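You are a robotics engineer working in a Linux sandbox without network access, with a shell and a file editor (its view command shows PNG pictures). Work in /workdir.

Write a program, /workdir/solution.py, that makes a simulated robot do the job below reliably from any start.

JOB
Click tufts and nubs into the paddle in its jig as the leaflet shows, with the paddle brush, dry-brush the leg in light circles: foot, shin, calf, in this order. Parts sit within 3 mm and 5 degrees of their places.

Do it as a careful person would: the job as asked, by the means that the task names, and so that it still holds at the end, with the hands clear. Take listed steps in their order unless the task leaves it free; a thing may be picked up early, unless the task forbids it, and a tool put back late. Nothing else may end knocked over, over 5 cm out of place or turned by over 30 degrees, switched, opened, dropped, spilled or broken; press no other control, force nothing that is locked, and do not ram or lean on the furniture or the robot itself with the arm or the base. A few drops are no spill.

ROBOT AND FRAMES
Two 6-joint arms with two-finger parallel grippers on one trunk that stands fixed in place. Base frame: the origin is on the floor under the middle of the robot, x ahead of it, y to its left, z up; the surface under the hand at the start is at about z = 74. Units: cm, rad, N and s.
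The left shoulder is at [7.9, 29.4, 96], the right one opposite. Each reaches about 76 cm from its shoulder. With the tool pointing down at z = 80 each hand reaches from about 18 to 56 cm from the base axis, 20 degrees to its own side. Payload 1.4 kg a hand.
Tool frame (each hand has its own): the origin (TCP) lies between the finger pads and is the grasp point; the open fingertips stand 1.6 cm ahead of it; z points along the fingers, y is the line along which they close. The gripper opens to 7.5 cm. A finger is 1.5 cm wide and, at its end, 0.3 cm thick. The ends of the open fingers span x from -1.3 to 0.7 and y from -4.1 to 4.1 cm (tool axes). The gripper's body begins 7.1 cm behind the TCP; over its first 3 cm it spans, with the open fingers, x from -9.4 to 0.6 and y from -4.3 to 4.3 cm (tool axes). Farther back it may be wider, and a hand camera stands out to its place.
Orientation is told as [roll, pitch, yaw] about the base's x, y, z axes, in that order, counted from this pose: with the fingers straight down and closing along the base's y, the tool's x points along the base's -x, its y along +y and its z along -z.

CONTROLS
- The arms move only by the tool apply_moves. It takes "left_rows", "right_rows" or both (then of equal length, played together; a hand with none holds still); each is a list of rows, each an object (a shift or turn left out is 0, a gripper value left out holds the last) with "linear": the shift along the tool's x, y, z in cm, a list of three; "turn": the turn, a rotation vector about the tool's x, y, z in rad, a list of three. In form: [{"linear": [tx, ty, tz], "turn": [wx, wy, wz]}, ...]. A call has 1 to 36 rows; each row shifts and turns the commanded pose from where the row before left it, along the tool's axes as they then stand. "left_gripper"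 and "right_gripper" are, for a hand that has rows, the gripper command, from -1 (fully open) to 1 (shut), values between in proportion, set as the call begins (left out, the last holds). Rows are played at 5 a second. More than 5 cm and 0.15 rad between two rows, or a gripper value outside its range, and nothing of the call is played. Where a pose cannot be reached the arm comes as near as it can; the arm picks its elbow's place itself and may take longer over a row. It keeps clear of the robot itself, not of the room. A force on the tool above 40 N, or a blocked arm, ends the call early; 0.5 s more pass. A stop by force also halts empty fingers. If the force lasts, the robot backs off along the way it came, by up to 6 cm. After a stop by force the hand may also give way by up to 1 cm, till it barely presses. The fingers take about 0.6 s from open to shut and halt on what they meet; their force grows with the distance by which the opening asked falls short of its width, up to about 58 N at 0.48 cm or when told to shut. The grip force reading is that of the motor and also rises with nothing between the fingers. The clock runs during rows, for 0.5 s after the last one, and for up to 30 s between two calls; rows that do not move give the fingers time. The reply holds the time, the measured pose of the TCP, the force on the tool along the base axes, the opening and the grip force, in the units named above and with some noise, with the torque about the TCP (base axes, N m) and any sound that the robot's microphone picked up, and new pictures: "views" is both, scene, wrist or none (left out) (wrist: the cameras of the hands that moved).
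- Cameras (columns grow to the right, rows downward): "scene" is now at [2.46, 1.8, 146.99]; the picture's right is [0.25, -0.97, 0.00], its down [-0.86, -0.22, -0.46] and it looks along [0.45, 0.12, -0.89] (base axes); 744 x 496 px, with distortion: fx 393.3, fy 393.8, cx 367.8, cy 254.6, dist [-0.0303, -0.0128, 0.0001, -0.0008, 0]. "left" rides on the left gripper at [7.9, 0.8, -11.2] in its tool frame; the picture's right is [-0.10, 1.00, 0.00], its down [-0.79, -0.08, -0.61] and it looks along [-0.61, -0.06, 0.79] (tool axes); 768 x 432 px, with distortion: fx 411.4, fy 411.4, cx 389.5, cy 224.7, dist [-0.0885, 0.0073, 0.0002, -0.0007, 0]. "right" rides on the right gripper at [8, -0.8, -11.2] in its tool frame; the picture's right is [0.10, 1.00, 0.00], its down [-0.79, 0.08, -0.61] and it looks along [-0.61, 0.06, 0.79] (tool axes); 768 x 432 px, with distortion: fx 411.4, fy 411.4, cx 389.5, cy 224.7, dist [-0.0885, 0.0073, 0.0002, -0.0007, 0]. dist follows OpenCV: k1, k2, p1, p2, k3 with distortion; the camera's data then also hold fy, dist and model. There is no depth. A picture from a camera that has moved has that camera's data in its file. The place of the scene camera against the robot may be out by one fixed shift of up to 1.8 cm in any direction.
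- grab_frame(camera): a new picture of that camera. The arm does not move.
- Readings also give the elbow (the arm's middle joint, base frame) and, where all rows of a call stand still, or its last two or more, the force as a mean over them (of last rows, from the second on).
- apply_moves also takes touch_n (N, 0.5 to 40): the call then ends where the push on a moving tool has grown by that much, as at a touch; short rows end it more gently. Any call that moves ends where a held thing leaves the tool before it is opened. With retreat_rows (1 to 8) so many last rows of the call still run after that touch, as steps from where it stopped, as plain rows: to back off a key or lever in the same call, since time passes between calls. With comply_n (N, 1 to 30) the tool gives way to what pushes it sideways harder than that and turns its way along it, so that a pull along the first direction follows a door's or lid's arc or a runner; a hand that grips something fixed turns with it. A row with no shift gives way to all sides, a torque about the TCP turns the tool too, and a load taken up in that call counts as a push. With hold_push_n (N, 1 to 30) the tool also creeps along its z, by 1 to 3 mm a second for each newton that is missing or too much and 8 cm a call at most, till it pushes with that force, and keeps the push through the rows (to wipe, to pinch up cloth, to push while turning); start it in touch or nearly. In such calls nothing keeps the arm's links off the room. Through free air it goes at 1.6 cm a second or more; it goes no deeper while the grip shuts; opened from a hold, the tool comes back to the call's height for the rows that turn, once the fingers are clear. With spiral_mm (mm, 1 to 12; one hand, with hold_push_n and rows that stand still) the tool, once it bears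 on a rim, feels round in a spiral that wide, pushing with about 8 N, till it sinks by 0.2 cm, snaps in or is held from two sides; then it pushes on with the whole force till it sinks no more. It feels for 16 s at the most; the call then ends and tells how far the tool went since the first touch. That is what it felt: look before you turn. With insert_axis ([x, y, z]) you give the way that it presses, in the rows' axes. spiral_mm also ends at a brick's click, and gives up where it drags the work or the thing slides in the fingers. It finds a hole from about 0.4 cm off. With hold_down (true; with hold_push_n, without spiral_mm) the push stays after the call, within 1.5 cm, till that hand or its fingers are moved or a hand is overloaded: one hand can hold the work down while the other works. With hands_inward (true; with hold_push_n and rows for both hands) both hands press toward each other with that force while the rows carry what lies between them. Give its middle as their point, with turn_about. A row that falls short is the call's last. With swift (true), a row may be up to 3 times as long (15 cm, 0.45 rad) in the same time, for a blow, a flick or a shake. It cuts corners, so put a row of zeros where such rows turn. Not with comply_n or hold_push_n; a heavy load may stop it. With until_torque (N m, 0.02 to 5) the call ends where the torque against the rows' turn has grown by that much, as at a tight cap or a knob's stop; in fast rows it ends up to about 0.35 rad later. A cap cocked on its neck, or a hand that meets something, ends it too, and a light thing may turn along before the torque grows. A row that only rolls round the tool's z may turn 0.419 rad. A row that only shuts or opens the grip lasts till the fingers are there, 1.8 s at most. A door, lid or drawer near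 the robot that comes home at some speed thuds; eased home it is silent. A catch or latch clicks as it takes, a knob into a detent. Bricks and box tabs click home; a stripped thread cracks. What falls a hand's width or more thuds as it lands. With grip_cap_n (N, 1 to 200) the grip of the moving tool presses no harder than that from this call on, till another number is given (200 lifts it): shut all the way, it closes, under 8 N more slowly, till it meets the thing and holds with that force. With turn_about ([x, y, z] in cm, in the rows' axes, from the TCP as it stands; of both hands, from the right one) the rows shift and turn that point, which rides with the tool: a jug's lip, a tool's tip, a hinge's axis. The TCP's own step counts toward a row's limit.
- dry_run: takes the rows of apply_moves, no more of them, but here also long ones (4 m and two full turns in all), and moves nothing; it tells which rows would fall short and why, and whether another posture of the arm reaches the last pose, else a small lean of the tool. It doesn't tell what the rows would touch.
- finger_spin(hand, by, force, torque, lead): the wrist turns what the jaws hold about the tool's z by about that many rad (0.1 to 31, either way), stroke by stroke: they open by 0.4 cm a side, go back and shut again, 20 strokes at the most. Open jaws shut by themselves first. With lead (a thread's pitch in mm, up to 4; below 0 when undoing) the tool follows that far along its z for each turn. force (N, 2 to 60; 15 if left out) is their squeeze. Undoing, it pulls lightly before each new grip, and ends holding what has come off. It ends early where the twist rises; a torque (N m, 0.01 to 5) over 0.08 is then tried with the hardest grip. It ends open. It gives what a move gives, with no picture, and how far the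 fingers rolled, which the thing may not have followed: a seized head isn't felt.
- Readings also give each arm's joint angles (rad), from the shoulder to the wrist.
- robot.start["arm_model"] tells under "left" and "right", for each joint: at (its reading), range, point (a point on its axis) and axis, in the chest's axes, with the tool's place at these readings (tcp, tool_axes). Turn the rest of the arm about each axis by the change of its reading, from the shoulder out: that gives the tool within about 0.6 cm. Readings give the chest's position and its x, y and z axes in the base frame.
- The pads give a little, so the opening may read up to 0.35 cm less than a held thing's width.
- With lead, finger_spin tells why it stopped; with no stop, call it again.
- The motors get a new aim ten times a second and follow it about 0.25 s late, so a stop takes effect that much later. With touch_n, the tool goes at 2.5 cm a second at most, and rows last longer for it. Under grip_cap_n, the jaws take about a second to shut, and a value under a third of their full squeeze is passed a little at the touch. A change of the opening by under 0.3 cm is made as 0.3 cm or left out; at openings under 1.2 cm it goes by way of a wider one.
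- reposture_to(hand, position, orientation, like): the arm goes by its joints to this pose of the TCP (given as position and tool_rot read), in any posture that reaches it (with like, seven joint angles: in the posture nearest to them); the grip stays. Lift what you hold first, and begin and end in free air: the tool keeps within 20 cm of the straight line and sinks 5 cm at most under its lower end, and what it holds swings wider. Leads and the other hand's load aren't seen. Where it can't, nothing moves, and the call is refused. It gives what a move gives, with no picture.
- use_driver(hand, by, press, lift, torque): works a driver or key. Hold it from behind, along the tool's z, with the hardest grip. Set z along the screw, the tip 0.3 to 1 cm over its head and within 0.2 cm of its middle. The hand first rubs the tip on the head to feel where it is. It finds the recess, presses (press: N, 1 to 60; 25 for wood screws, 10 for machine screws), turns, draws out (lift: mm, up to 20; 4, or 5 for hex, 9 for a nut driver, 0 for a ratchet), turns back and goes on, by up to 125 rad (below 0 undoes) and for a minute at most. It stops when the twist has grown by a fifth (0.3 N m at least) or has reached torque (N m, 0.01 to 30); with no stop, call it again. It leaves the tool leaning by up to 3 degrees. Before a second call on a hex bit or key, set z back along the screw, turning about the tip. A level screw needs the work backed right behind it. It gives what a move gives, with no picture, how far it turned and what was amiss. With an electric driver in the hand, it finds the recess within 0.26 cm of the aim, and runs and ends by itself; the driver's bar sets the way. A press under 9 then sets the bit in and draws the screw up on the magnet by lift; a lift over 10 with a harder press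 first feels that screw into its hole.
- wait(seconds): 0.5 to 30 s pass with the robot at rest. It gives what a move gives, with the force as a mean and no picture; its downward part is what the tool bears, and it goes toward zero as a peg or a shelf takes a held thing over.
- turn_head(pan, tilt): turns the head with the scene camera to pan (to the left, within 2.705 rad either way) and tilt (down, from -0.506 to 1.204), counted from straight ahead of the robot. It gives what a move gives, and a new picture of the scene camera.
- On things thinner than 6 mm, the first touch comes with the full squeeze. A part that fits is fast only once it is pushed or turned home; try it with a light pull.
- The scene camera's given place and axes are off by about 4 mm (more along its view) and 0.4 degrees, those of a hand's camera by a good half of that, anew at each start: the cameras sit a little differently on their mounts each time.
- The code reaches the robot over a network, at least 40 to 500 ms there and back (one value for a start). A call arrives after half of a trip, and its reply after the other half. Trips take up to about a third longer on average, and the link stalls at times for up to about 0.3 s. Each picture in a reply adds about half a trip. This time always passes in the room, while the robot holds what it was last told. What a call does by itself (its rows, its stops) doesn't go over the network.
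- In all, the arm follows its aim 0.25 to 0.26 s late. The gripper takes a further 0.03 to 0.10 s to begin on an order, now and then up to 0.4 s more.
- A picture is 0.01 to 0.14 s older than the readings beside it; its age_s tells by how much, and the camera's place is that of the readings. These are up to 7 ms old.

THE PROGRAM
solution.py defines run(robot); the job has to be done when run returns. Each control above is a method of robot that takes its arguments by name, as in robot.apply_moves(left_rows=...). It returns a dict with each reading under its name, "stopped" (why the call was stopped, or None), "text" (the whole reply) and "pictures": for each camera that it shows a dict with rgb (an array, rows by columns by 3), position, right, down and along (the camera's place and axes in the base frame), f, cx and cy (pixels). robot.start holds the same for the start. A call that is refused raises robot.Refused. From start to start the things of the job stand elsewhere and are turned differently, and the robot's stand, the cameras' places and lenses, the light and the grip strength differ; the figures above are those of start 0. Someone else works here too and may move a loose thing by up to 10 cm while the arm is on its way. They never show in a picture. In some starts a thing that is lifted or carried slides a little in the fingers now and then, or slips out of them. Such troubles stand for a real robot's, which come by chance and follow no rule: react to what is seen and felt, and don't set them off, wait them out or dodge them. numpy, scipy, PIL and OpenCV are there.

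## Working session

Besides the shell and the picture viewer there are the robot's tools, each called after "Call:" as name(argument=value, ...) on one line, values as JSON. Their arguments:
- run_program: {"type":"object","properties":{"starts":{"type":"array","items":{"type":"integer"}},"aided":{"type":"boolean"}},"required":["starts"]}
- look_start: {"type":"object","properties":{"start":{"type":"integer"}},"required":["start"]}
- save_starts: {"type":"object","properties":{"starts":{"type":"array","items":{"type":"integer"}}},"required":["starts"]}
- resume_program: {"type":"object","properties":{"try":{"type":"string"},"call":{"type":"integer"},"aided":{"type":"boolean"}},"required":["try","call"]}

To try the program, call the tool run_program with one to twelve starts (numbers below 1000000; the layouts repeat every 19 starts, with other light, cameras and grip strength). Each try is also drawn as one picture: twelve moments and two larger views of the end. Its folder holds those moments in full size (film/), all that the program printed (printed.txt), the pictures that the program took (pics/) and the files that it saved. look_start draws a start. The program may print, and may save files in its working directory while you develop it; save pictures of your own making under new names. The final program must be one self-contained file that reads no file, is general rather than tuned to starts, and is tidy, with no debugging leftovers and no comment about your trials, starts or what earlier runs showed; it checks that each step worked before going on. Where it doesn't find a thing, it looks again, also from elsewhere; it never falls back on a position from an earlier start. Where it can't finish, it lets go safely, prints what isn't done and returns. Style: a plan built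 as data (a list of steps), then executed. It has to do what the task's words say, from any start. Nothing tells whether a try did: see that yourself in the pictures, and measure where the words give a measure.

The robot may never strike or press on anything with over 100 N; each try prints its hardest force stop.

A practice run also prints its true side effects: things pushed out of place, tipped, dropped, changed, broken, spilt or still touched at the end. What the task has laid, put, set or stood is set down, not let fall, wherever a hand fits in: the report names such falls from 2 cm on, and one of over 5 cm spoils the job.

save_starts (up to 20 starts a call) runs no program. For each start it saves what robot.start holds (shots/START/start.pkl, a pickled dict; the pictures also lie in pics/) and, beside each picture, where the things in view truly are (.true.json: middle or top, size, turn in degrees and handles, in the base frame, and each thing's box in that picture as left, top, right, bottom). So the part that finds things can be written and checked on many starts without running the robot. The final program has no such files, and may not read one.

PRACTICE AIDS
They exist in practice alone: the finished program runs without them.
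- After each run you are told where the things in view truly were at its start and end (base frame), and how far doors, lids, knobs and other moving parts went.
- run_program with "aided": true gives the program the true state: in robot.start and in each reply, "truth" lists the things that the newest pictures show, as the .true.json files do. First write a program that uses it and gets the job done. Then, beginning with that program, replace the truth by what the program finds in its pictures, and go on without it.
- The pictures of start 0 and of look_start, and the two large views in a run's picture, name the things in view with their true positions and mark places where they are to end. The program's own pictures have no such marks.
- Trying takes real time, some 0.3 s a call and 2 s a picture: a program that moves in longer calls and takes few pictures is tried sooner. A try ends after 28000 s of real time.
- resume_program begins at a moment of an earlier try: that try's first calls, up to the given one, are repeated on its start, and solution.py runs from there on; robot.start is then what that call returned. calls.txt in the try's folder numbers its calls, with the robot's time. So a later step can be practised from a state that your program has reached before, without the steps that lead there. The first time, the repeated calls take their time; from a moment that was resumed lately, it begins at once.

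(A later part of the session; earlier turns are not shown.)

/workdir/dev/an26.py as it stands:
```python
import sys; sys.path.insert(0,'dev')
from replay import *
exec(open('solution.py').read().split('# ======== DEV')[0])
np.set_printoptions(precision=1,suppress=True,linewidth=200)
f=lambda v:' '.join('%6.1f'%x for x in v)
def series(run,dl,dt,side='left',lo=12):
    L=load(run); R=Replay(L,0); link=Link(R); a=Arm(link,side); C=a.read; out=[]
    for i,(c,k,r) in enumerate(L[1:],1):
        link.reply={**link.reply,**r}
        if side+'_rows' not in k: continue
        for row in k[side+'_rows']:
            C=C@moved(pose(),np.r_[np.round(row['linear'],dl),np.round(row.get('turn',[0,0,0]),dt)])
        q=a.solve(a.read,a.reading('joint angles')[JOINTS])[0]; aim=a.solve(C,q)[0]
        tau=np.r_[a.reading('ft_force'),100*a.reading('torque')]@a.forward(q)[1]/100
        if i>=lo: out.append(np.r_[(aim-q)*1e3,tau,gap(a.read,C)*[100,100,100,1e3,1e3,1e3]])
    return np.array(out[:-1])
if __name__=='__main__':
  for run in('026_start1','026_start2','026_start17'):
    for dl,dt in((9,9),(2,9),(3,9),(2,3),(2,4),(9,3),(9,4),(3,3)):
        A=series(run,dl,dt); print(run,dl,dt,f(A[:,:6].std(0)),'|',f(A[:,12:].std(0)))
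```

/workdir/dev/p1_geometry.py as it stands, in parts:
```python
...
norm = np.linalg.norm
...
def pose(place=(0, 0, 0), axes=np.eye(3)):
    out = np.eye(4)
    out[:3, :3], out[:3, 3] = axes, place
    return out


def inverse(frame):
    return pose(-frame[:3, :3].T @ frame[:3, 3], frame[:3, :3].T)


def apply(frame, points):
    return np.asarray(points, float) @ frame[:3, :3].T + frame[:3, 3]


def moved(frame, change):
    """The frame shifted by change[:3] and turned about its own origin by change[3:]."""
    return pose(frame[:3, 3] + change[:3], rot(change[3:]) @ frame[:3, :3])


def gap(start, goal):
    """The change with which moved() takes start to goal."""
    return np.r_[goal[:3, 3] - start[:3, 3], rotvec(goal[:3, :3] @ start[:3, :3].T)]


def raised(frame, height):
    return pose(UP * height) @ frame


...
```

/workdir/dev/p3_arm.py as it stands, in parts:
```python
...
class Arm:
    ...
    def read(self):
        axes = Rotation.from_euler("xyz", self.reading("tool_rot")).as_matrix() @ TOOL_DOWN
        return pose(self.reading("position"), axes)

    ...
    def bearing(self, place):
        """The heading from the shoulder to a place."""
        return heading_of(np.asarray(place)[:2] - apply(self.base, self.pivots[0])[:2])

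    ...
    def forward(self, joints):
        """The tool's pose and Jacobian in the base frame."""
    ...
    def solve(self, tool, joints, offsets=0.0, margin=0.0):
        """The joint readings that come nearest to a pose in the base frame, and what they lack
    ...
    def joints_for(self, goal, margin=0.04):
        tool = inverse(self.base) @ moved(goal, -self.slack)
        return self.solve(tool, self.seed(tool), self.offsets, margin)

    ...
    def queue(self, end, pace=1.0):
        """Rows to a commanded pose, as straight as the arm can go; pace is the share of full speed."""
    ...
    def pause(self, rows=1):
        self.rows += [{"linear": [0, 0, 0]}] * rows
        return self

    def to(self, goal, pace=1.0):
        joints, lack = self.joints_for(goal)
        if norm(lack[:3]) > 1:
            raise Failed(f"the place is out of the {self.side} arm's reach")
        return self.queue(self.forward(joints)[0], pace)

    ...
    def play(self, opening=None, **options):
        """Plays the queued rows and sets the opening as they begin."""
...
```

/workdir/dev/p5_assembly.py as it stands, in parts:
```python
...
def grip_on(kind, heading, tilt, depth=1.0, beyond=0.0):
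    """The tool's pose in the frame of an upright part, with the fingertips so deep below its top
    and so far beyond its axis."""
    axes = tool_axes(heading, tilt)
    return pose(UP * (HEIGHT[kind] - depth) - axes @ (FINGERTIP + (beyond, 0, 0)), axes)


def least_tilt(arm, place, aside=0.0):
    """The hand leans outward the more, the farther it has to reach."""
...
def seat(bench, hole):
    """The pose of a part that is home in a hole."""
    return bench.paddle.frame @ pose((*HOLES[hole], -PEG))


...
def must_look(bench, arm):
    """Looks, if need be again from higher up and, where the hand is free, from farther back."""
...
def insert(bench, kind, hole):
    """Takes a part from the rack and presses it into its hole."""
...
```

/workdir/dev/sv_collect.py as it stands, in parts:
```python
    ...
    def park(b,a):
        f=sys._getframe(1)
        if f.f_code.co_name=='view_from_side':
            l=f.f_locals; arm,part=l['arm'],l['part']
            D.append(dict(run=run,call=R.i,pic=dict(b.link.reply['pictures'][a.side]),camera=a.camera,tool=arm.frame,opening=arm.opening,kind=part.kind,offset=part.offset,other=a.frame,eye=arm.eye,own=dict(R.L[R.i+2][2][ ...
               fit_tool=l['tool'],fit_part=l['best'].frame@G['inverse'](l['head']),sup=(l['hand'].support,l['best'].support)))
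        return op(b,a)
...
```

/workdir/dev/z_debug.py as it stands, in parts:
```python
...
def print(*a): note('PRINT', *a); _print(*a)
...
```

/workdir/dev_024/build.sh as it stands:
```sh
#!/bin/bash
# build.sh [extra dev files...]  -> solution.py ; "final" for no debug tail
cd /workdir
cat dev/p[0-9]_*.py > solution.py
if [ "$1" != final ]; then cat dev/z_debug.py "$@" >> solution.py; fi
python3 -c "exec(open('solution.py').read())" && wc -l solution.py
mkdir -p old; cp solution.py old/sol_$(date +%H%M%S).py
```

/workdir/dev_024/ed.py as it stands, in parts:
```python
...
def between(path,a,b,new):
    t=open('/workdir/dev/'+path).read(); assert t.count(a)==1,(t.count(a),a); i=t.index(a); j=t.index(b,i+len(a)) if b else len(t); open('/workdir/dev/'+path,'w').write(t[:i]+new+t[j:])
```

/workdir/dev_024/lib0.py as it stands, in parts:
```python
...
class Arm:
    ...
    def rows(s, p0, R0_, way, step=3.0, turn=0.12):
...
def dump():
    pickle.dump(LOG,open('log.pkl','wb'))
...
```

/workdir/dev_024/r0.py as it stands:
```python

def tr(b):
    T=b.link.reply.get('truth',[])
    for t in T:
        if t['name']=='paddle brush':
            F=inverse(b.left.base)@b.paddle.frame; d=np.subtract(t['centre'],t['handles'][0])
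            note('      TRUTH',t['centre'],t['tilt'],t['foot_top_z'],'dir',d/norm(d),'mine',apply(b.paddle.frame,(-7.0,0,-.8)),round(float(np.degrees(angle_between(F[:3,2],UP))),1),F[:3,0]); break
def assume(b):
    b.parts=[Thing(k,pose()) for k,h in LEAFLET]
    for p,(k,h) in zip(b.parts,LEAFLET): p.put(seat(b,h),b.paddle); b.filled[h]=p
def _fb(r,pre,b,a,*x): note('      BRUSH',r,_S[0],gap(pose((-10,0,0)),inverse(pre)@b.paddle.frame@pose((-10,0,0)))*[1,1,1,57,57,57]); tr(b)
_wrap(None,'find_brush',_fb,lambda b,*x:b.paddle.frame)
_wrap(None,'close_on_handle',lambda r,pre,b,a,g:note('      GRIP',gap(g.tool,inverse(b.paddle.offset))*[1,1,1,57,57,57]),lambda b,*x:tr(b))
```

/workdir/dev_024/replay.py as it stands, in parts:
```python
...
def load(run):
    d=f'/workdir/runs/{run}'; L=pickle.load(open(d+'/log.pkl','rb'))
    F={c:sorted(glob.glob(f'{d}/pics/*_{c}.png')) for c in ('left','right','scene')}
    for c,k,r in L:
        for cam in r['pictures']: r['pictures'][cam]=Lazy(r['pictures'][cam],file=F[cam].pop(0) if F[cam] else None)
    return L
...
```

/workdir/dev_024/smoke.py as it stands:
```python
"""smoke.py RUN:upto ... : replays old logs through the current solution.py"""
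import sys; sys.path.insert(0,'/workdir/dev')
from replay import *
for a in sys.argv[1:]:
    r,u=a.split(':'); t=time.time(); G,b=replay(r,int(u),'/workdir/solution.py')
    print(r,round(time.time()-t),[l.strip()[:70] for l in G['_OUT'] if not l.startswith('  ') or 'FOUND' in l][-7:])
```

```bash
cd /workdir; python3 - <<'E'
exec(open('dev/an26.py').read().split("if __name__")[0])
for run in ('026_start1','026_start0'):
    A=series(run,2,4,lo=10)
    for r in A[:34]: print(f(r[:6]),'|',' '.join('%5.2f'%x for x in r[6:12]),'|',f(r[12:15]))
    print([ (round(np.polyfit(A[:,j],A[:,6+j],1)[0]*1e3),round(np.corrcoef(A[:,j],A[:,6+j])[0,1],2)) for j in range(6)])
for dl,dt in((9,9),(2,4),(2,5),(2,9)):
    A=series('024_start114',dl,dt)[:150]; print(dl,dt,f(np.median(np.abs(A[:,12:]),0)),f(np.median(A[-30:,12:],0)))
E
```

```text
  -1.9    5.3   -3.8  -10.3    1.4    2.2 |  0.18  0.60  1.87  1.82 -0.08 -0.10 |   29.6    6.5  -10.0
   0.8    8.1   -7.3   -3.5    4.9    5.3 |  0.33 -0.94 -0.35  0.12 -0.11 -0.03 |   17.7   -2.1  -18.1
  -1.0    1.3   -2.3   -7.4    2.9    5.6 | -0.44 -0.99 -1.30 -0.90  0.12  0.01 |   24.0    3.5    5.2
  -0.7    7.2   -3.8  -10.4    4.0    4.7 | -0.06 -1.00 -0.74 -0.28  0.02 -0.02 |   27.1    3.3  -20.0
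  -1.2    7.8   -5.4   -3.7    2.1    4.8 | -0.04 -0.81 -0.43 -0.04  0.01 -0.06 |   15.1    5.2  -22.2
   0.9    4.7   -0.9   -8.0    3.2    5.0 |  0.19 -1.04 -0.66 -0.14 -0.04 -0.00 |   14.8   -4.7  -17.0
   1.5    5.4    0.8  -11.4    3.4    5.3 |  0.16  0.45  1.17  1.10 -0.07 -0.02 |   16.8   -8.6  -24.1
  -0.3    0.5    2.5  -10.2    3.7    4.5 | -0.03 -0.58 -0.70 -0.45  0.04  0.00 |   17.8    2.9   -3.9
   0.7   -0.5    3.0  -12.0    6.4    4.0 |  0.06 -0.12 -0.62 -0.61 -0.05  0.02 |   21.7    0.4    1.6
  -0.2    3.6    1.4  -11.5    2.0   -2.7 |  0.30  0.27  1.11  1.12 -0.07 -0.03 |   19.0    2.1  -16.0
  -1.1   -0.9   14.8  -19.5    1.8    1.8 |  0.32 -0.57  0.12  0.48 -0.11 -0.02 |    9.3    6.4  -28.9
  -0.0   -6.3   11.6  -16.5    0.7   -2.2 |  0.54 -0.12 -0.05  0.02 -0.16  0.07 |   15.7   -0.9    8.0
   0.8   -2.5    1.4  -11.9    5.5    8.0 |  0.27 -0.36 -1.35 -1.32 -0.10  0.08 |   28.2   -4.5   16.9
  -1.3    0.6    7.0  -14.7    3.8    4.6 | -0.16 -0.61 -0.51 -0.23  0.03  0.01 |   17.6    8.4  -15.5
  -1.2   -3.2    8.2  -15.7    2.3    3.2 |  0.14 -0.45 -0.65 -0.49 -0.07  0.05 |   20.5    5.5    1.6
   0.1   -2.3    4.4  -14.4    3.9    3.3 | -0.08  0.75  1.35  1.14  0.01 -0.07 |   26.0   -0.3    8.0
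   0.2    0.6    3.4  -11.4    3.4    3.8 |  0.05 -0.72 -0.81 -0.52 -0.03  0.03 |   17.4   -0.7   -6.8
  -1.2    1.8    4.6  -12.3    0.7   -0.5 | -0.12  0.04  0.74  0.84  0.05 -0.04 |   15.1    5.1  -16.2
  -1.8    4.3    3.1  -11.4   -0.1   -0.8 |  0.10 -0.87 -0.43  0.01 -0.04 -0.01 |   14.4    7.5  -25.5
  -0.9    1.8    1.4  -12.3    0.7    1.0 |  0.49  0.57  1.36  1.23 -0.17  0.02 |   23.5    1.2   -6.4
   0.5    1.2    4.1  -13.2    1.0    2.5 | -0.29  0.82  1.61  1.44  0.07 -0.10 |   18.3   -6.0  -10.6
  -0.8   -0.9   -0.2  -11.8    2.1    3.3 | -0.51 -0.79 -1.28 -1.00  0.15 -0.00 |   30.7    0.6   12.8
   0.5    0.3   11.4  -18.6    1.2   -0.6 |  0.87 -0.02  0.43  0.51 -0.31  0.05 |   12.4   -3.0  -25.8
   0.9   -3.5    3.9  -13.0    2.9    3.6 | -0.34 -1.00 -1.69 -1.34  0.06  0.08 |   24.6   -6.6   15.1
  -1.9   -1.0   -7.3   -5.6    2.2    3.4 |  0.16 -0.45 -1.42 -1.36 -0.08  0.11 |   36.1    5.9   31.9
  -0.8    0.8   -6.9   -2.7    1.6    1.4 |  0.11 -0.44 -1.22 -1.12 -0.10  0.09 |   24.8    1.6   19.3
  -1.7    4.0  -11.8   -1.1    1.2    0.6 |  0.52 -0.19 -1.14 -1.17 -0.19  0.07 |   30.9    5.2   16.1
  -0.5    5.5   -6.4   -4.9    1.0    0.3 |  0.20 -0.32 -0.17  0.01 -0.08 -0.02 |   22.1    0.1   -6.3
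  -0.6    0.7    6.9  -15.6    0.9    0.8 | -0.24 -0.60 -0.68 -0.41  0.08 -0.02 |   17.7    1.1  -15.5
  -0.7    5.4    0.2  -11.6    0.7    1.9 | -0.08  0.02  0.46  0.53  0.02 -0.00 |   20.1    0.2  -22.4
   0.1   -1.7    3.7  -12.8    1.9    2.8 |  0.74  0.14  0.30  0.29 -0.24  0.03 |   22.7   -2.9    5.9
   0.1    2.3    0.9   -9.2    4.4    7.1 | -0.52 -0.98 -0.74 -0.28  0.16 -0.02 |   17.3    0.1   -9.2
   0.4    1.3   -0.4   -9.4    3.0    6.7 | -0.05 -0.30 -0.79 -0.71 -0.01  0.04 |   21.7   -4.4    0.2
  -1.3   -4.7   13.5  -19.8    1.2    1.3 |  0.59 -0.56 -0.59 -0.34 -0.18  0.06 |   18.1    5.3   -4.4
[(-8, np.float64(-0.02)), (-11, np.float64(-0.07)), (34, np.float64(0.22)), (-56, np.float64(-0.31)), (13, np.float64(0.19)), (0, np.float64(0.02))]
  -1.7    6.4   -1.1   -9.5    5.0    3.5 | -0.21 -0.60 -0.33 -0.01  0.05 -0.08 |   22.1    8.4  -22.2
  -0.7    0.8   10.7  -17.5    5.9    4.2 | -0.27 -0.39 -0.27 -0.04  0.09 -0.08 |    9.6    8.9  -26.4
   0.5    0.9    6.7  -14.5    6.6    5.3 |  0.07 -0.44 -0.55 -0.28 -0.01  0.00 |   13.4    2.2  -16.8
  -1.9    6.3   -1.2   -9.2    5.4    4.6 |  0.17 -0.92 -0.73 -0.22 -0.12  0.01 |   22.2    9.5  -21.6
  -1.9    0.0    5.0  -12.2    4.9    0.3 | -0.29  0.33  1.16  0.93  0.05 -0.06 |   17.7   12.1   -8.9
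  -2.7    6.0    1.4  -11.3    5.5   -0.9 |  0.12 -0.39  0.38  0.59 -0.05 -0.03 |   20.4   16.8  -26.3
  -0.5    3.7    3.3   -9.0    5.0   -0.5 |  0.32 -0.84 -0.42  0.02 -0.12  0.01 |    8.8    8.5  -22.1
  -1.5    2.3    6.6  -11.0    4.7   -1.4 |  0.56 -0.44 -0.02  0.23 -0.24  0.02 |    6.0   14.2  -24.3
   0.6    2.9    6.5  -12.9    6.9    2.9 |  0.01 -0.77 -0.38  0.04  0.01 -0.02 |    7.9    5.0  -25.5
  -0.2    3.7    5.5  -11.0    5.7   -3.9 |  0.18 -0.86 -0.57 -0.10 -0.09  0.06 |    6.3   10.8  -27.6
  -0.4    2.9    5.3  -10.4    5.1   -0.7 | -0.49 -0.48 -0.40 -0.12  0.12 -0.01 |    6.7    9.1  -23.5
   0.1    0.9    8.5  -15.2    4.2   -3.1 | -0.15 -0.82 -0.45 -0.01  0.06  0.05 |    8.9    5.1  -21.9
  -1.1    1.8    7.9  -12.4    4.7    3.3 | -0.30 -0.57 -0.32 -0.02  0.07 -0.04 |    5.4   10.2  -24.7
  -1.8    0.5    8.4  -12.9    3.7    0.0 | -0.15 -0.23  0.43  0.54 -0.00 -0.03 |    6.9   13.3  -20.4
  -0.3    2.3    8.8  -16.0    4.2    0.0 | -0.23 -0.71 -0.51 -0.13  0.07 -0.03 |    8.0    6.4  -28.3
  -0.1    3.2    4.2   -7.9    4.4   -1.0 |  0.21 -0.61 -0.57 -0.21 -0.08  0.03 |    3.0    7.5  -23.0
  -1.3   -0.3    7.1  -13.2    5.4    1.6 | -0.12 -0.26  0.39  0.50 -0.02 -0.06 |   13.1   11.0  -12.9
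   0.4    6.8   -1.2   -6.3    3.6   -3.4 | -0.06 -1.18 -0.58  0.03  0.01 -0.01 |   11.0    2.3  -25.0
  -0.9    2.2    3.6  -10.8    3.3   -2.5 | -0.08 -0.56  0.04  0.34  0.00 -0.01 |   13.3    6.7  -15.9
   1.5    4.8   -1.7   -5.5    4.4   -2.5 |  0.33 -0.65 -0.03  0.32 -0.12  0.03 |   11.9   -2.4  -14.9
   1.9    0.0    8.2  -13.3    7.1    4.8 |  0.19 -0.59 -0.21  0.13 -0.09  0.00 |    5.6   -1.1  -17.5
   0.1    7.6   -2.4   -4.4    5.5    3.0 |  0.13 -0.76 -0.56 -0.12 -0.08  0.02 |   10.6    4.5  -26.0
  -0.5    4.1   -3.8   -1.1    3.6    2.3 | -0.04 -0.65 -0.60 -0.21 -0.00  0.01 |   11.7    4.2   -7.5
  -0.7    5.6   -3.2   -3.3    2.9    0.3 |  0.33 -0.36  0.13  0.31 -0.15  0.04 |   12.9    4.2  -15.0
  -1.5    4.0    0.2   -5.0    3.2    0.8 | -0.09 -0.63 -0.07  0.25 -0.00 -0.03 |    9.7    9.7  -16.5
  -2.0    6.9   -3.2   -4.4    4.2    3.6 | -0.27 -0.18 -0.09  0.03  0.07 -0.05 |   16.5   10.2  -20.5
  -2.4    9.1   -2.6   -7.6    2.4   -1.5 | -0.40 -1.06 -0.65 -0.08  0.14  0.01 |   18.3   10.8  -31.2
  -1.0    8.0   -5.2   -3.9    2.5   -1.7 | -0.08 -0.67 -0.36  0.03 -0.01 -0.01 |   17.5    4.2  -20.5
  -0.1    4.4    0.5   -7.5    4.3    2.1 | -0.15 -0.02  0.54  0.53  0.03 -0.04 |   12.7    3.1  -18.0
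  -0.7   10.7  -10.5   -1.2    3.0    0.5 |  0.05  0.04  0.51  0.48 -0.03 -0.03 |   24.6    0.7  -18.9
  -0.6    5.2   -2.5   -3.6    3.8    2.4 |  0.03 -1.01 -0.58 -0.05 -0.02 -0.02 |   12.5    4.7  -15.0
   0.9    6.0   -1.4   -5.3    4.7    5.1 | -0.02 -0.39 -0.19  0.04 -0.04 -0.00 |    9.9   -1.7  -20.9
  -1.3    6.5   -8.1   -0.8    5.7    4.1 | -0.10 -0.65 -0.21  0.15  0.00 -0.01 |   23.8    6.9   -7.1
  -0.3    6.9   -5.3   -0.8    2.0   -0.4 |  0.03 -0.38 -0.17  0.05 -0.02  0.00 |   11.0    1.5  -16.3
[(71, np.float64(0.31)), (-21, np.float64(-0.17)), (3, np.float64(0.04)), (-4, np.float64(-0.06)), (-6, np.float64(-0.09)), (-5, np.float64(-0.36))]
9 9    9.2   11.2   19.8    4.8    5.8    5.2  -11.6  -20.2   -7.1   -2.7   -7.6    1.1
2 4   14.0   11.8   19.8    4.7    5.9    4.8   10.1   -4.6   -6.0   -1.0   -9.7    4.3
2 5   13.1   11.1   19.9    4.8    5.8    5.2    7.8   -5.6   -6.7   -2.7   -7.5    1.1
2 9   12.8   11.1   20.0    4.8    5.8    5.2    7.5   -5.3   -7.1   -2.7   -7.6    1.1
```

```bash
cd /workdir; cat dev/ed.py; grep -n "nudge\|\.trail\|PLAY\|step_to" dev/p[4-9]_*.py; cat dev/p6_brush.py
```

```text
def sub(path,old,new):
    t=open('/workdir/dev/'+path).read(); assert t.count(old)==1,(t.count(old),old[:60]); open('/workdir/dev/'+path,'w').write(t.replace(old,new))
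def between(path,a,b,new):
    t=open('/workdir/dev/'+path).read(); assert t.count(a)==1,(t.count(a),a); i=t.index(a); j=t.index(b,i+len(a)) if b else len(t); open('/workdir/dev/'+path,'w').write(t[:i]+new+t[j:])
dev/p5_assembly.py:112:        arm.nudge(goal, drop=1).play(views="wrist")
dev/p5_assembly.py:189:        arm.nudge(raised(home(), 1.2), peg, drop=1).play(views="wrist")
dev/p5_assembly.py:192:        arm.nudge(raised(home(), height), peg, 0.07).play(views="wrist")
dev/p5_assembly.py:274:        arm.nudge(goal(height), corner, 0.1).play(views="wrist")
dev/p6_brush.py:78:    arm.nudge(goal()).play(views="wrist")
dev/p6_brush.py:93:        arm.nudge(holding(brush.frame, grip), pace=0.3).play(views="wrist")
dev/p6_brush.py:143:        arm.nudge(raised(IN_JIG, height) @ inverse(brush.offset), brush.offset[:3, 3]).play()
dev/p7_leg.py:70:        arm.step_to(arm.joints_for(raised(start, height) @ inverse(brush.offset))[0] + sag)
dev/p7_leg.py:100:            arm.step_to(arm.joints_for(on_circle(angle) @ inverse(brush.offset))[0] + sag
dev/p8_mishaps.py:198:        arm.nudge(raised(tool, height)).play(views="wrist")
# ---------------------------------------------------------------- handling the brush

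HANDLE_Z = -0.8                       # the handle's middle, from the paddle's face
ROUND_HANDLE = 4.7                    # the opening with which a hand comes to the handle
FACE_DOWN = rot([np.pi, 0, 0])

# Tool poses in the paddle's frame, the way from which the hand comes, and the opening it reads.
# The back grip leans far, so the soft wrist cushions the bristles and doesn't dig them in.
Grip = namedtuple("Grip", "tool way width")
FACE_GRIP = Grip(pose((-15.5, 0, HANDLE_Z), tool_axes(0, 0.4)), UP, 2.34)
BACK_GRIP = Grip(pose((-13.5, 0, HANDLE_Z), FACE_DOWN @ tool_axes(np.pi, -0.75)), -UP, 2.34)
NECK_GRIP = Grip(pose((-7.3, 0, HANDLE_Z), rot(UP * 0.25) @ rot([-np.pi / 2, 0, 0])), np.array([0, -1, 0]), 1.5)


def holding(brush, grip, distance=0.0):
    """The tool's pose for a grip on the brush at a pose, or so far short of it."""
    return brush @ pose(grip.way * distance) @ grip.tool


def meeting_place(bench, grip):
    """The brush's pose at which the hands pass it to each other: flat, or hanging for the back grip."""
    axes = rot(UP * -0.6) @ rot([-0.25, 0, 0]) @ rot([0, 1.8 * (grip is BACK_GRIP), 0])
    return bench.right.base @ pose(bench.right.pivots[0] + (34, 38, 6.5), axes) @ pose(-NECK_GRIP.tool[:3, 3])


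def carry(bench, frame, pace=0.6):
    """Queues a move of the held brush to a pose."""
    return bench.paddle.holder.to(frame @ inverse(bench.paddle.offset), pace)


def find_brush(bench, arm, reaches=(45, 9), freedom=(0.5, 0.03)):
    """Corrects from a hand's picture where the brush is; False if it isn't seen."""
    bench.view, bench.viewer = bench.link.view(arm.side), arm
    brush = bench.paddle
    solids = bench.brush_solids(arm.camera[:3, 3])
    hands = bench.other(arm).fingers + arm.fingers
    middle = start = brush.frame @ pose((-10, 0, HANDLE_Z))
    for reach in reaches:
        fit = bench.fit(placed(solids, middle @ inverse(start)), middle, freedom, reach, front=hands)
        middle = fit.frame
    if fit.support > 0.5:
        brush.put(middle @ inverse(start) @ brush.frame, brush.holder)
    return fit.support > 0.5


def close_on_handle(bench, arm, grip):
    """Grips the handle; then the hand that held it before lets go."""
    brush, giver = bench.paddle, bench.paddle.holder
    arm.pause(2).play(0)
    if abs(arm.opening - grip.width) > 0.35:
        raise Failed(f"the {arm.side} hand missed the handle")
    along_pads = gap(pose(), inverse(arm.frame) @ holding(brush.frame, grip)) * (1, 0, 1, 0, 1, 0)
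    brush.put(arm.frame @ moved(pose(), along_pads) @ inverse(grip.tool), arm)
    brush.astray, bench.grip = False, grip
    if giver:
        giver.play(ROUND_HANDLE)


def take_brush(bench):
    """Takes the brush up from where it lies, as deep between the fingers as there is room."""
    arm, brush = bench.left, bench.paddle

    def goal():
        relief = Relief(scenery(bench, brush))
        tools = [raised(brush.frame @ FACE_GRIP.tool, height) for height in np.arange(0, 1.5, 0.1)]
        return next((tool for tool in tools if relief.clears(raised(tool, -0.1), ROUND_HANDLE)), tools[-1])

    if brush.astray:
        find_stray_brush(bench)
    if brush.frame[2, 2] < 0.7 or not arm.reaches(goal()):
        raise Failed("the brush lies so that the hand can't take it")
    park(bench, bench.right)
    for height, pace in ((8, 0.8), (3, 0.4)):
        arm.to(raised(goal(), height), pace).pause().play(ROUND_HANDLE, views="wrist")
        must_look(bench, arm)
        if brush.astray:
            find_brush(bench, arm, (21, 6))
    arm.nudge(goal()).play(views="wrist")
    bench.look(arm)
    close_on_handle(bench, arm, FACE_GRIP)
    arm.rise(2, 0.15).rise(3).pause().play(views="wrist")
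    bench.look(arm)
    find_brush(bench, arm, (12, 6))


def take_over(bench, arm, grip, distance):
    """A hand comes from a distance to the brush, as its camera shows it, and takes it from the other."""
    brush = bench.paddle
    arm.to(holding(brush.frame, grip, distance), 0.5).pause().play(ROUND_HANDLE, views="wrist")
    if not find_brush(bench, arm):
        raise Failed(f"the {arm.side} hand's camera doesn't find the brush")
    for _ in range(3):
        arm.nudge(holding(brush.frame, grip), pace=0.3).play(views="wrist")
        find_brush(bench, arm, (9,))
        if norm(arm.miss(holding(brush.frame, grip))) < 0.4:
            break
    close_on_handle(bench, arm, grip)


def hold_brush(bench, grip):
    """Gets the brush into the left hand with a grip. To turn it over, the right hand takes it
    by its neck and swings it round for the left to grip anew."""
    left, right, brush = bench.left, bench.right, bench.paddle
    if not brush.holder:
        take_brush(bench)
    if bench.grip is grip:
        return
    if brush.holder is left:
        old = bench.grip
        if old is BACK_GRIP:
            hold_over_foot(bench)
        else:
            left.rise(8, 0.8)
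        carry(bench, meeting_place(bench, old)).pause().play()
        right.to(holding(brush.frame, NECK_GRIP, 14))
        take_over(bench, right, NECK_GRIP, 6)
        left.to(holding(brush.frame, old, 4), 0.4).pause()
    left.to(holding(meeting_place(bench, FACE_GRIP) @ pose((-10, 0, 0)), FACE_GRIP, 3), 0.7).play(ROUND_HANDLE)
    carry(bench, meeting_place(bench, grip)).pause().play()
    find_brush(bench, left)
    take_over(bench, left, grip, 4)
    right.to(holding(brush.frame, NECK_GRIP, 5), 0.4).to(holding(brush.frame, NECK_GRIP, 14)).play()
    park(bench, right)
    if grip is BACK_GRIP:
        hold_over_foot(bench)


def lies_in_jig(brush):
    """The jig leaves the paddle more play along the handle than across it."""
    change = gap(IN_JIG, brush.frame)
    return norm(change[:3] * (0.7, 1, 1)) < 0.55 and norm(change[3:5]) < 0.06


def put_back(bench):
    """Lays the brush into its jig. Low down it hides the jig, so the last bit goes by the readings."""
    arm, brush = bench.left, bench.paddle
    hold_brush(bench, FACE_GRIP)
    for height in (10, 5):
        carry(bench, raised(IN_JIG, height)).pause().play(views="wrist")
        must_look(bench, arm)
        find_brush(bench, arm, (21, 6))
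    for height in (3.5, 2.2, 1.3, -0.1):
        arm.nudge(raised(IN_JIG, height) @ inverse(brush.offset), brush.offset[:3, 3]).play()
        if height > 3:
            bench.look(arm)
    brush.put(IN_JIG)
    brush.lose()
    arm.play(ROUND_HANDLE)
    arm.rise(5).to(holding(IN_JIG @ pose((9, 0, 0)), FACE_GRIP, 11), 0.7).pause().play(views="wrist")
    must_look(bench, arm)
    if not (find_brush(bench, arm, (21, 6)) and lies_in_jig(brush)):
        raise Failed("the brush doesn't lie flat in its jig")
    brush.astray = False
```

```bash
cd /workdir; python3 - <<'E'
import sys; sys.path.insert(0,'dev')
from ed import *
between('p3_arm.py','        size = 9\n','    def pause','''        size = 9
        while size > 1:
            step = gap(pose(), inverse(self.command) @ self.forward(joints)[0])
            size = max(1, norm(step[:3]) / 4.95, norm(step[3:]) / 0.149)
            step = np.r_[np.round(step[:3] / size, 2), np.round(step[3:] / size, 4)]    # as the robot rounds it
            self.command = self.command @ moved(pose(), step)
            self.rows.append({"linear": step[:3].tolist(), "turn": step[3:].tolist()})

''')
E
cat > dev/e15.py <<'E'

# experiment: repeatability by run-up profile
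def _exp(b):
    r = np.random.default_rng(1); R = []; a = b.left
    place = seat(b, 'tip')[:3, 3]; tilt = least_tilt(a, place) + 0.05
    home = pose(place) @ grip_on('pale', a.bearing(place) + 0.3, tilt); pt = apply(inverse(home), place)
    park(b, b.right); a.to(raised(home, 6), 0.8).pause().to(raised(home, 2.5), 0.25).pause().play(1.6, views='wrist'); must_look(b, a)
    c0 = a.forward(a.joints_for(raised(home, 1.2))[0])[0]; base = a.base
    def rec(prof, k):
        a.pause().play(views='wrist'); must_look(b, a)
        R.append((prof, k, np.r_[apply(a.frame, pt) - apply(base @ a.command, pt), apply(base @ a.read, pt) - apply(base @ a.command, pt), (a.aim - a.joints) * 1e3]))
    for prof in ((1, 7, 0, .25), (.8, 7, 10, .25), (.8, 7, 10, .5), (1.2, 10, 14, .25), (.8, -7, 10, .35)):
        for k in range(8):
            end = pose(r.normal(size=3) * .15) @ c0
            start = a.forward(a.solve(raised(end, prof[0]), a.aim)[0] - np.r_[prof[1], prof[2], 0, 0, 0, 0] / 1e3)[0]
            a.queue(start, .2).pause().queue(end, prof[3] / 4.5); rec(prof, k)
            if k in (3, 7): a.queue(raised(end, -.6), .31 / 4.5); rec(prof, 9)
    pickle.dump(R, open('res.pkl', 'wb'))
PLAN = PLAN[:2] + PLAN[4:5] + [('exp', _exp, ())]
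E
dev/build.sh dev/r0.py dev/e15.py; python3 dev/smoke.py 026_start0:14
```

```text
1819 solution.py
026_start0 2 ['== check the hand cameras', '== find the board', '== check the left hand against the board', '== exp']
```

Call:
run_program(starts=[0,1,2], aided=true)

```text
start 0: the program ran to its end; ended at 155 s after 56 calls; force stops 0; side effects: none; picture: runs/027_start0/film.png
truly, at the start (base frame, cm): massage nub middle [32.0, -7.2, 77.2], turned -90.0 degrees; massage nub middle [39.5, -12.7, 77.2], turned -90.0 degrees; massage nub middle [47.0, 3.8, 77.2], turned -90.0 degrees; pale bristle tuft middle [32.0, 3.8, 77.5], turned -90.0 degrees; dark bristle tuft middle [39.5, -1.7, 77.5], turned -90.0 degrees; pale bristle tuft middle [47.0, -12.7, 77.5], turned -90.0 degrees; dark bristle tuft middle [32.0, -12.7, 77.5], turned -90.0 degrees; pale bristle tuft middle [39.5, -7.2, 77.5], turned -90.0 degrees; dark bristle tuft middle [47.0, -7.2, 77.5], turned -90.0 degrees; pale bristle tuft middle [47.0, -1.7, 77.5], turned -90.0 degrees; dark bristle tuft middle [32.0, -1.7, 77.5], turned -90.0 degrees; pale bristle tuft middle [39.5, 3.8, 77.5], turned -90.0 degrees; paddle brush middle [39.3, 15.3, 77.4], turned -90.0 degrees; practice leg middle [39.5, 44.3, 77.3], turned -90.0 degrees; brush work board middle [39.5, 23.8, 75.7], turned -90.0 degrees; purple face cloth middle [30.3, -36.5, 76.8], its own corners [[32.5, -25.3, 74.3], [36.1, -37.0, 74.5], [26.8, -48.0, 74.3], [36.6, -34.8, 78.6]], 21% lying open
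truly, at the end (base frame, cm): massage nub middle [32.0, -7.2, 77.2], turned -90.0 degrees; massage nub middle [39.5, -12.7, 77.2], turned -90.0 degrees; massage nub middle [47.0, 3.8, 77.2], turned -90.0 degrees; pale bristle tuft middle [32.0, 3.8, 77.5], turned -90.0 degrees; dark bristle tuft middle [39.5, -1.7, 77.5], turned -90.0 degrees; pale bristle tuft middle [47.0, -12.7, 77.5], turned -90.0 degrees; dark bristle tuft middle [32.0, -12.7, 77.5], turned -90.0 degrees; pale bristle tuft middle [39.5, -7.2, 77.5], turned -90.0 degrees; dark bristle tuft middle [47.0, -7.2, 77.5], turned -90.0 degrees; pale bristle tuft middle [47.0, -1.7, 77.5], turned -90.0 degrees; dark bristle tuft middle [32.0, -1.7, 77.5], turned -90.0 degrees; pale bristle tuft middle [39.5, 3.8, 77.5], turned -90.0 degrees; paddle brush middle [39.3, 15.3, 77.4], turned -90.0 degrees; practice leg middle [39.5, 44.3, 77.3], turned -90.0 degrees; brush work board middle [39.5, 23.8, 75.7], turned -90.0 degrees; leaflet middle [72.0, 14.3, 87.3], turned -78.0 degrees
Done.

start 1: the program ran to its end; ended at 153 s after 56 calls; force stops 0; side effects: none; picture: runs/027_start1/film.png
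truly, at the start (base frame, cm): massage nub middle [42.0, -2.2, 77.2], turned -90.0 degrees; massage nub middle [49.5, -7.7, 77.2], turned -90.0 degrees; massage nub middle [57.0, 8.8, 77.2], turned -90.0 degrees; pale bristle tuft middle [42.0, 8.8, 77.5], turned -90.0 degrees; dark bristle tuft middle [49.5, 3.3, 77.5], turned -90.0 degrees; pale bristle tuft middle [57.0, -7.7, 77.5], turned -90.0 degrees; dark bristle tuft middle [42.0, -7.7, 77.5], turned -90.0 degrees; pale bristle tuft middle [49.5, -2.2, 77.5], turned -90.0 degrees; dark bristle tuft middle [57.0, -2.2, 77.5], turned -90.0 degrees; pale bristle tuft middle [57.0, 3.3, 77.5], turned -90.0 degrees; dark bristle tuft middle [42.0, 3.3, 77.5], turned -90.0 degrees; pale bristle tuft middle [49.5, 8.8, 77.5], turned -90.0 degrees; paddle brush middle [49.3, 20.3, 77.4], turned -90.0 degrees; practice leg middle [49.5, 49.3, 77.3], turned -90.0 degrees; brush work board middle [49.5, 28.8, 75.7], turned -90.0 degrees; purple face cloth middle [40.2, -31.6, 76.8], its own corners [[42.5, -20.3, 74.3], [46.1, -32.0, 74.5], [36.8, -43.0, 74.3], [46.6, -29.8, 78.6]], 21% lying open
truly, at the end (base frame, cm): massage nub middle [42.0, -2.2, 77.2], turned -90.0 degrees; massage nub middle [49.5, -7.7, 77.2], turned -90.0 degrees; massage nub middle [57.0, 8.8, 77.2], turned -90.0 degrees; pale bristle tuft middle [42.0, 8.8, 77.5], turned -90.0 degrees; dark bristle tuft middle [49.5, 3.3, 77.5], turned -90.0 degrees; pale bristle tuft middle [57.0, -7.7, 77.5], turned -90.0 degrees; dark bristle tuft middle [42.0, -7.7, 77.5], turned -90.0 degrees; pale bristle tuft middle [49.5, -2.2, 77.5], turned -90.0 degrees; dark bristle tuft middle [57.0, -2.2, 77.5], turned -90.0 degrees; pale bristle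 tuft middle [57.0, 3.3, 77.5], turned -90.0 degrees; dark bristle tuft middle [42.0, 3.3, 77.5], turned -90.0 degrees; pale bristle tuft middle [49.5, 8.8, 77.5], turned -90.0 degrees; paddle brush middle [49.3, 20.3, 77.4], turned -90.0 degrees; practice leg middle [49.5, 49.3, 77.3], turned -90.0 degrees; brush work board middle [49.5, 28.8, 75.7], turned -90.0 degrees; leaflet middle [83.2, 26.1, 87.3], turned -88.0 degrees
Done.

start 2: the program ran to its end; ended at 134 s after 56 calls; force stops 0; side effects: none; picture: runs/027_start2/film.png
truly, at the start (base frame, cm): massage nub middle [42.0, -17.2, 77.2], turned -90.0 degrees; massage nub middle [49.5, -22.7, 77.2], turned -90.0 degrees; massage nub middle [57.0, -6.2, 77.2], turned -90.0 degrees; pale bristle tuft middle [42.0, -6.2, 77.5], turned -90.0 degrees; dark bristle tuft middle [49.5, -11.7, 77.5], turned -90.0 degrees; pale bristle tuft middle [57.0, -22.7, 77.5], turned -90.0 degrees; dark bristle tuft middle [42.0, -22.7, 77.5], turned -90.0 degrees; pale bristle tuft middle [49.5, -17.2, 77.5], turned -90.0 degrees; dark bristle tuft middle [57.0, -17.2, 77.5], turned -90.0 degrees; pale bristle tuft middle [57.0, -11.7, 77.5], turned -90.0 degrees; dark bristle tuft middle [42.0, -11.7, 77.5], turned -90.0 degrees; pale bristle tuft middle [49.5, -6.2, 77.5], turned -90.0 degrees; paddle brush middle [49.3, 5.3, 77.4], turned -90.0 degrees; practice leg middle [49.5, 34.3, 77.3], turned -90.0 degrees; purple face cloth middle [40.3, -46.5, 76.8], its own corners [[42.5, -35.3, 74.3], [46.1, -47.0, 74.5], [36.8, -57.9, 74.3], [46.6, -44.8, 78.6]], 21% lying open; brush work board middle [49.5, 13.8, 75.7], turned -90.0 degrees
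truly, at the end (base frame, cm): massage nub middle [42.0, -17.2, 77.2], turned -90.0 degrees; massage nub middle [49.5, -22.7, 77.2], turned -90.0 degrees; massage nub middle [57.0, -6.2, 77.2], turned -90.0 degrees; pale bristle tuft middle [42.0, -6.2, 77.5], turned -90.0 degrees; dark bristle tuft middle [49.5, -11.7, 77.5], turned -90.0 degrees; pale bristle tuft middle [57.0, -22.7, 77.5], turned -90.0 degrees; dark bristle tuft middle [42.0, -22.7, 77.5], turned -90.0 degrees; pale bristle tuft middle [49.5, -17.2, 77.5], turned -90.0 degrees; dark bristle tuft middle [57.0, -17.2, 77.5], turned -90.0 degrees; pale bristle tuft middle [57.0, -11.7, 77.5], turned -90.0 degrees; dark bristle tuft middle [42.0, -11.7, 77.5], turned -90.0 degrees; pale bristle tuft middle [49.5, -6.2, 77.5], turned -90.0 degrees; paddle brush middle [49.3, 5.3, 77.4], turned -90.0 degrees; practice leg middle [49.5, 34.3, 77.3], turned -90.0 degrees; brush work board middle [49.5, 13.8, 75.7], turned -90.0 degrees; leaflet middle [79.0, 11.6, 87.3], turned -95.0 degrees
Done.
```

```bash
cd /workdir; python3 - <<'E'
import pickle,numpy as np,sys
f=lambda v:' '.join('%5.1f'%x for x in v)
for s in (0,1,2):
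    R=pickle.load(open(f'runs/027_start{s}/res.pkl','rb')); print(s); M=np.mean([r[2] for r in R],0)
    for p in dict.fromkeys(r[0] for r in R):
        A=np.array([r[2] for r in R if r[0]==p and r[1]<9]); D=[r[2] for r in R if r[0]==p and r[1]==9]
        print('%-20s'%(p,),'sd',f(A[:,:3].std(0,ddof=1)*100),'| enc',f(A[:,3:6].std(0,ddof=1)*100),'| mean',f((A.mean(0)-M)[:3]*100),'| desc',f((D[0]-A[3])[:3]*100),'/',f((D[1]-A[7])[:3]*100))
E
```

```text
0
(1, 7, 0, 0.25)      sd   5.9   3.7   5.7 | enc   5.0   3.3   5.0 | mean   0.6   4.6   3.5 | desc  -0.9  -3.3  -2.6 /   1.1  -0.4  -0.8
(0.8, 7, 10, 0.25)   sd   5.9   6.6   2.9 | enc   6.4   7.8   3.9 | mean   0.3   1.7  -1.6 | desc   1.7  -5.7   7.1 /   8.9  -2.9  10.5
(0.8, 7, 10, 0.5)    sd   8.4   6.9   7.1 | enc   9.0   6.5   6.6 | mean   3.7   2.4  -1.6 | desc  -7.9   2.3  -8.1 /  -0.5  -0.7  -4.6
(1.2, 10, 14, 0.25)  sd   6.3   5.3   7.2 | enc   6.0   5.1   7.1 | mean   3.7  12.6  -0.8 | desc   1.5  -2.6   2.5 /  -5.9  -3.3   5.5
(0.8, -7, 10, 0.35)  sd   5.0   5.5   7.3 | enc   5.7   4.9   6.7 | mean  -7.6 -20.9  -2.3 | desc  -2.9   9.4  -0.3 /   1.2   1.5   0.7
1
(1, 7, 0, 0.25)      sd   8.8   4.4  24.8 | enc   7.9   4.9  20.7 | mean  -2.2   0.6  -0.0 | desc  -4.9   0.7  -6.1 / -11.2   1.6  -9.9
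(0.8, 7, 10, 0.25)   sd  15.1   2.8  24.3 | enc  13.8   2.8  18.3 | mean  -1.3   2.6 -12.0 | desc -40.0   7.6 -41.5 /   4.1  -1.1  15.5
(0.8, 7, 10, 0.5)    sd   9.4   5.1  11.5 | enc   8.9   3.0   9.7 | mean   5.3   7.5   1.5 | desc  10.4  -4.5  23.3 /   0.2  -0.2  19.7
(1.2, 10, 14, 0.25)  sd   6.4   3.8  10.9 | enc   6.1   4.8   8.8 | mean  -2.0  10.7   2.0 | desc  10.5  -2.8   3.8 / -18.6   2.5  -9.2
(0.8, -7, 10, 0.35)  sd   9.6   5.1  16.3 | enc   9.3   5.3  14.2 | mean  -0.5 -20.5  -0.1 | desc  -1.7   1.0  -5.0 /  -5.0   5.7  -4.7
2
(1, 7, 0, 0.25)      sd   9.3   8.3  22.2 | enc   6.5   6.9  17.4 | mean   7.9   5.8 -11.2 | desc  -2.5  -4.7  -3.2 /   4.4  -2.1  19.3
(0.8, 7, 10, 0.25)   sd   5.9   7.7  13.1 | enc   7.0   4.9  10.0 | mean   6.6   6.0  -2.2 | desc   7.7  -4.5  20.4 /  -4.8   1.6  -0.2
(0.8, 7, 10, 0.5)    sd   9.3   5.6   8.1 | enc   9.6   5.2   7.4 | mean  -4.4   7.6  -3.3 | desc  19.7  -9.8  20.3 /  13.9  -7.6  33.0
(1.2, 10, 14, 0.25)  sd   8.6   5.3   5.1 | enc   9.2   6.1   4.9 | mean   0.1  10.4   1.9 | desc  -7.2   2.8  15.2 /   1.3  -0.9   5.4
(0.8, -7, 10, 0.35)  sd   5.4   4.0   8.5 | enc   4.8   4.5   7.3 | mean -12.9 -26.9   0.4 | desc  -0.6   1.6  12.8 /  -5.0   3.9   2.9
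```

```bash
cd /workdir; cat dev/sv_collect.py dev/sv_show.py; python3 dev/sv_show.py 025
```

```text
"""collect side views: sv_collect.py RUNID -> dev/sv_RUNID.pkl"""
import sys; sys.path.insert(0,'dev')
from replay import *
from multiprocessing import Pool
def one(run):
    G={}; exec(compile(open(f'runs/{run}/solution.py').read(),'s','exec'),G); D=[]; G['_print']=lambda *a:0
    op=G['park']
    def park(b,a):
        f=sys._getframe(1)
        if f.f_code.co_name=='view_from_side':
            l=f.f_locals; arm,part=l['arm'],l['part']
            D.append(dict(run=run,call=R.i,pic=dict(b.link.reply['pictures'][a.side]),camera=a.camera,tool=arm.frame,opening=arm.opening,kind=part.kind,offset=part.offset,other=a.frame,eye=arm.eye,own=dict(R.L[R.i+2][2]['pictures'].get(arm.side,{})),truth=b.link.reply.get('truth'),base=arm.base,read=arm.read,
               fit_tool=l['tool'],fit_part=l['best'].frame@G['inverse'](l['head']),sup=(l['hand'].support,l['best'].support)))
        return op(b,a)
    G['park']=park
    R=Replay(load(run),9999)
    try: G['run'](R)
    except Stop: pass
    return D
if __name__=='__main__':
    import cv2; cv2.setNumThreads(1)
    pickle.dump(sum(Pool(2).map(one,[d[5:] for d in sorted(glob.glob(f'runs/{sys.argv[1]}_start*'))],1),[]),open(f'dev/sv_{sys.argv[1]}.pkl','wb'))
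import sys; sys.path.insert(0,'dev')
from replay import *
exec(''.join(open(f).read() for f in sorted(glob.glob('dev/p[0-9]_*.py'))))
np.set_printoptions(precision=2,suppress=True,linewidth=160)
def show(d,tool,part,label,s=3,w=60,h=65):
    v=View(Lazy(d['pic'])); back=inverse(d['camera']); eye=d['camera'][:3,3]
    F=placed(far_first(finger_solids(d['opening']),apply(inverse(tool),eye)*(0,9,0)),tool)
    o=v.outline(placed(F[:2]+far_first(placed(PART[d['kind']],part),eye)+F[2:],back),2.5,'board'); t,c=v.edges(o,2)
    im=cv2.resize(v.rgb,None,fx=s,fy=s,interpolation=cv2.INTER_CUBIC)
    for p,q,k in zip(o.pixels,t,c): cv2.circle(im,tuple(np.round((p+.5)*s-.5).astype(int).tolist()),1,(0,255,0) if k and norm(p-q)<1.5 else (255,0,0),-1)
    x,y=(v.project(apply(back@tool,FINGERTIP))*s).astype(int); im=np.ascontiguousarray(im[y-h*s:y+h*s,x-w*s:x+w*s][::-1,::-1]); cv2.putText(im,label,(3,14),0,.5,(255,255,0),1); return im
if __name__=='__main__':
    D=pickle.load(open(f'dev/sv_{sys.argv[1]}.pkl','rb'))
    sheet([show(d,d['fit_tool'],d['fit_part'],'%s:%d %.2f %.2f'%(d['run'][9:],d['call'],*d['sup'])) for d in D],6)
```

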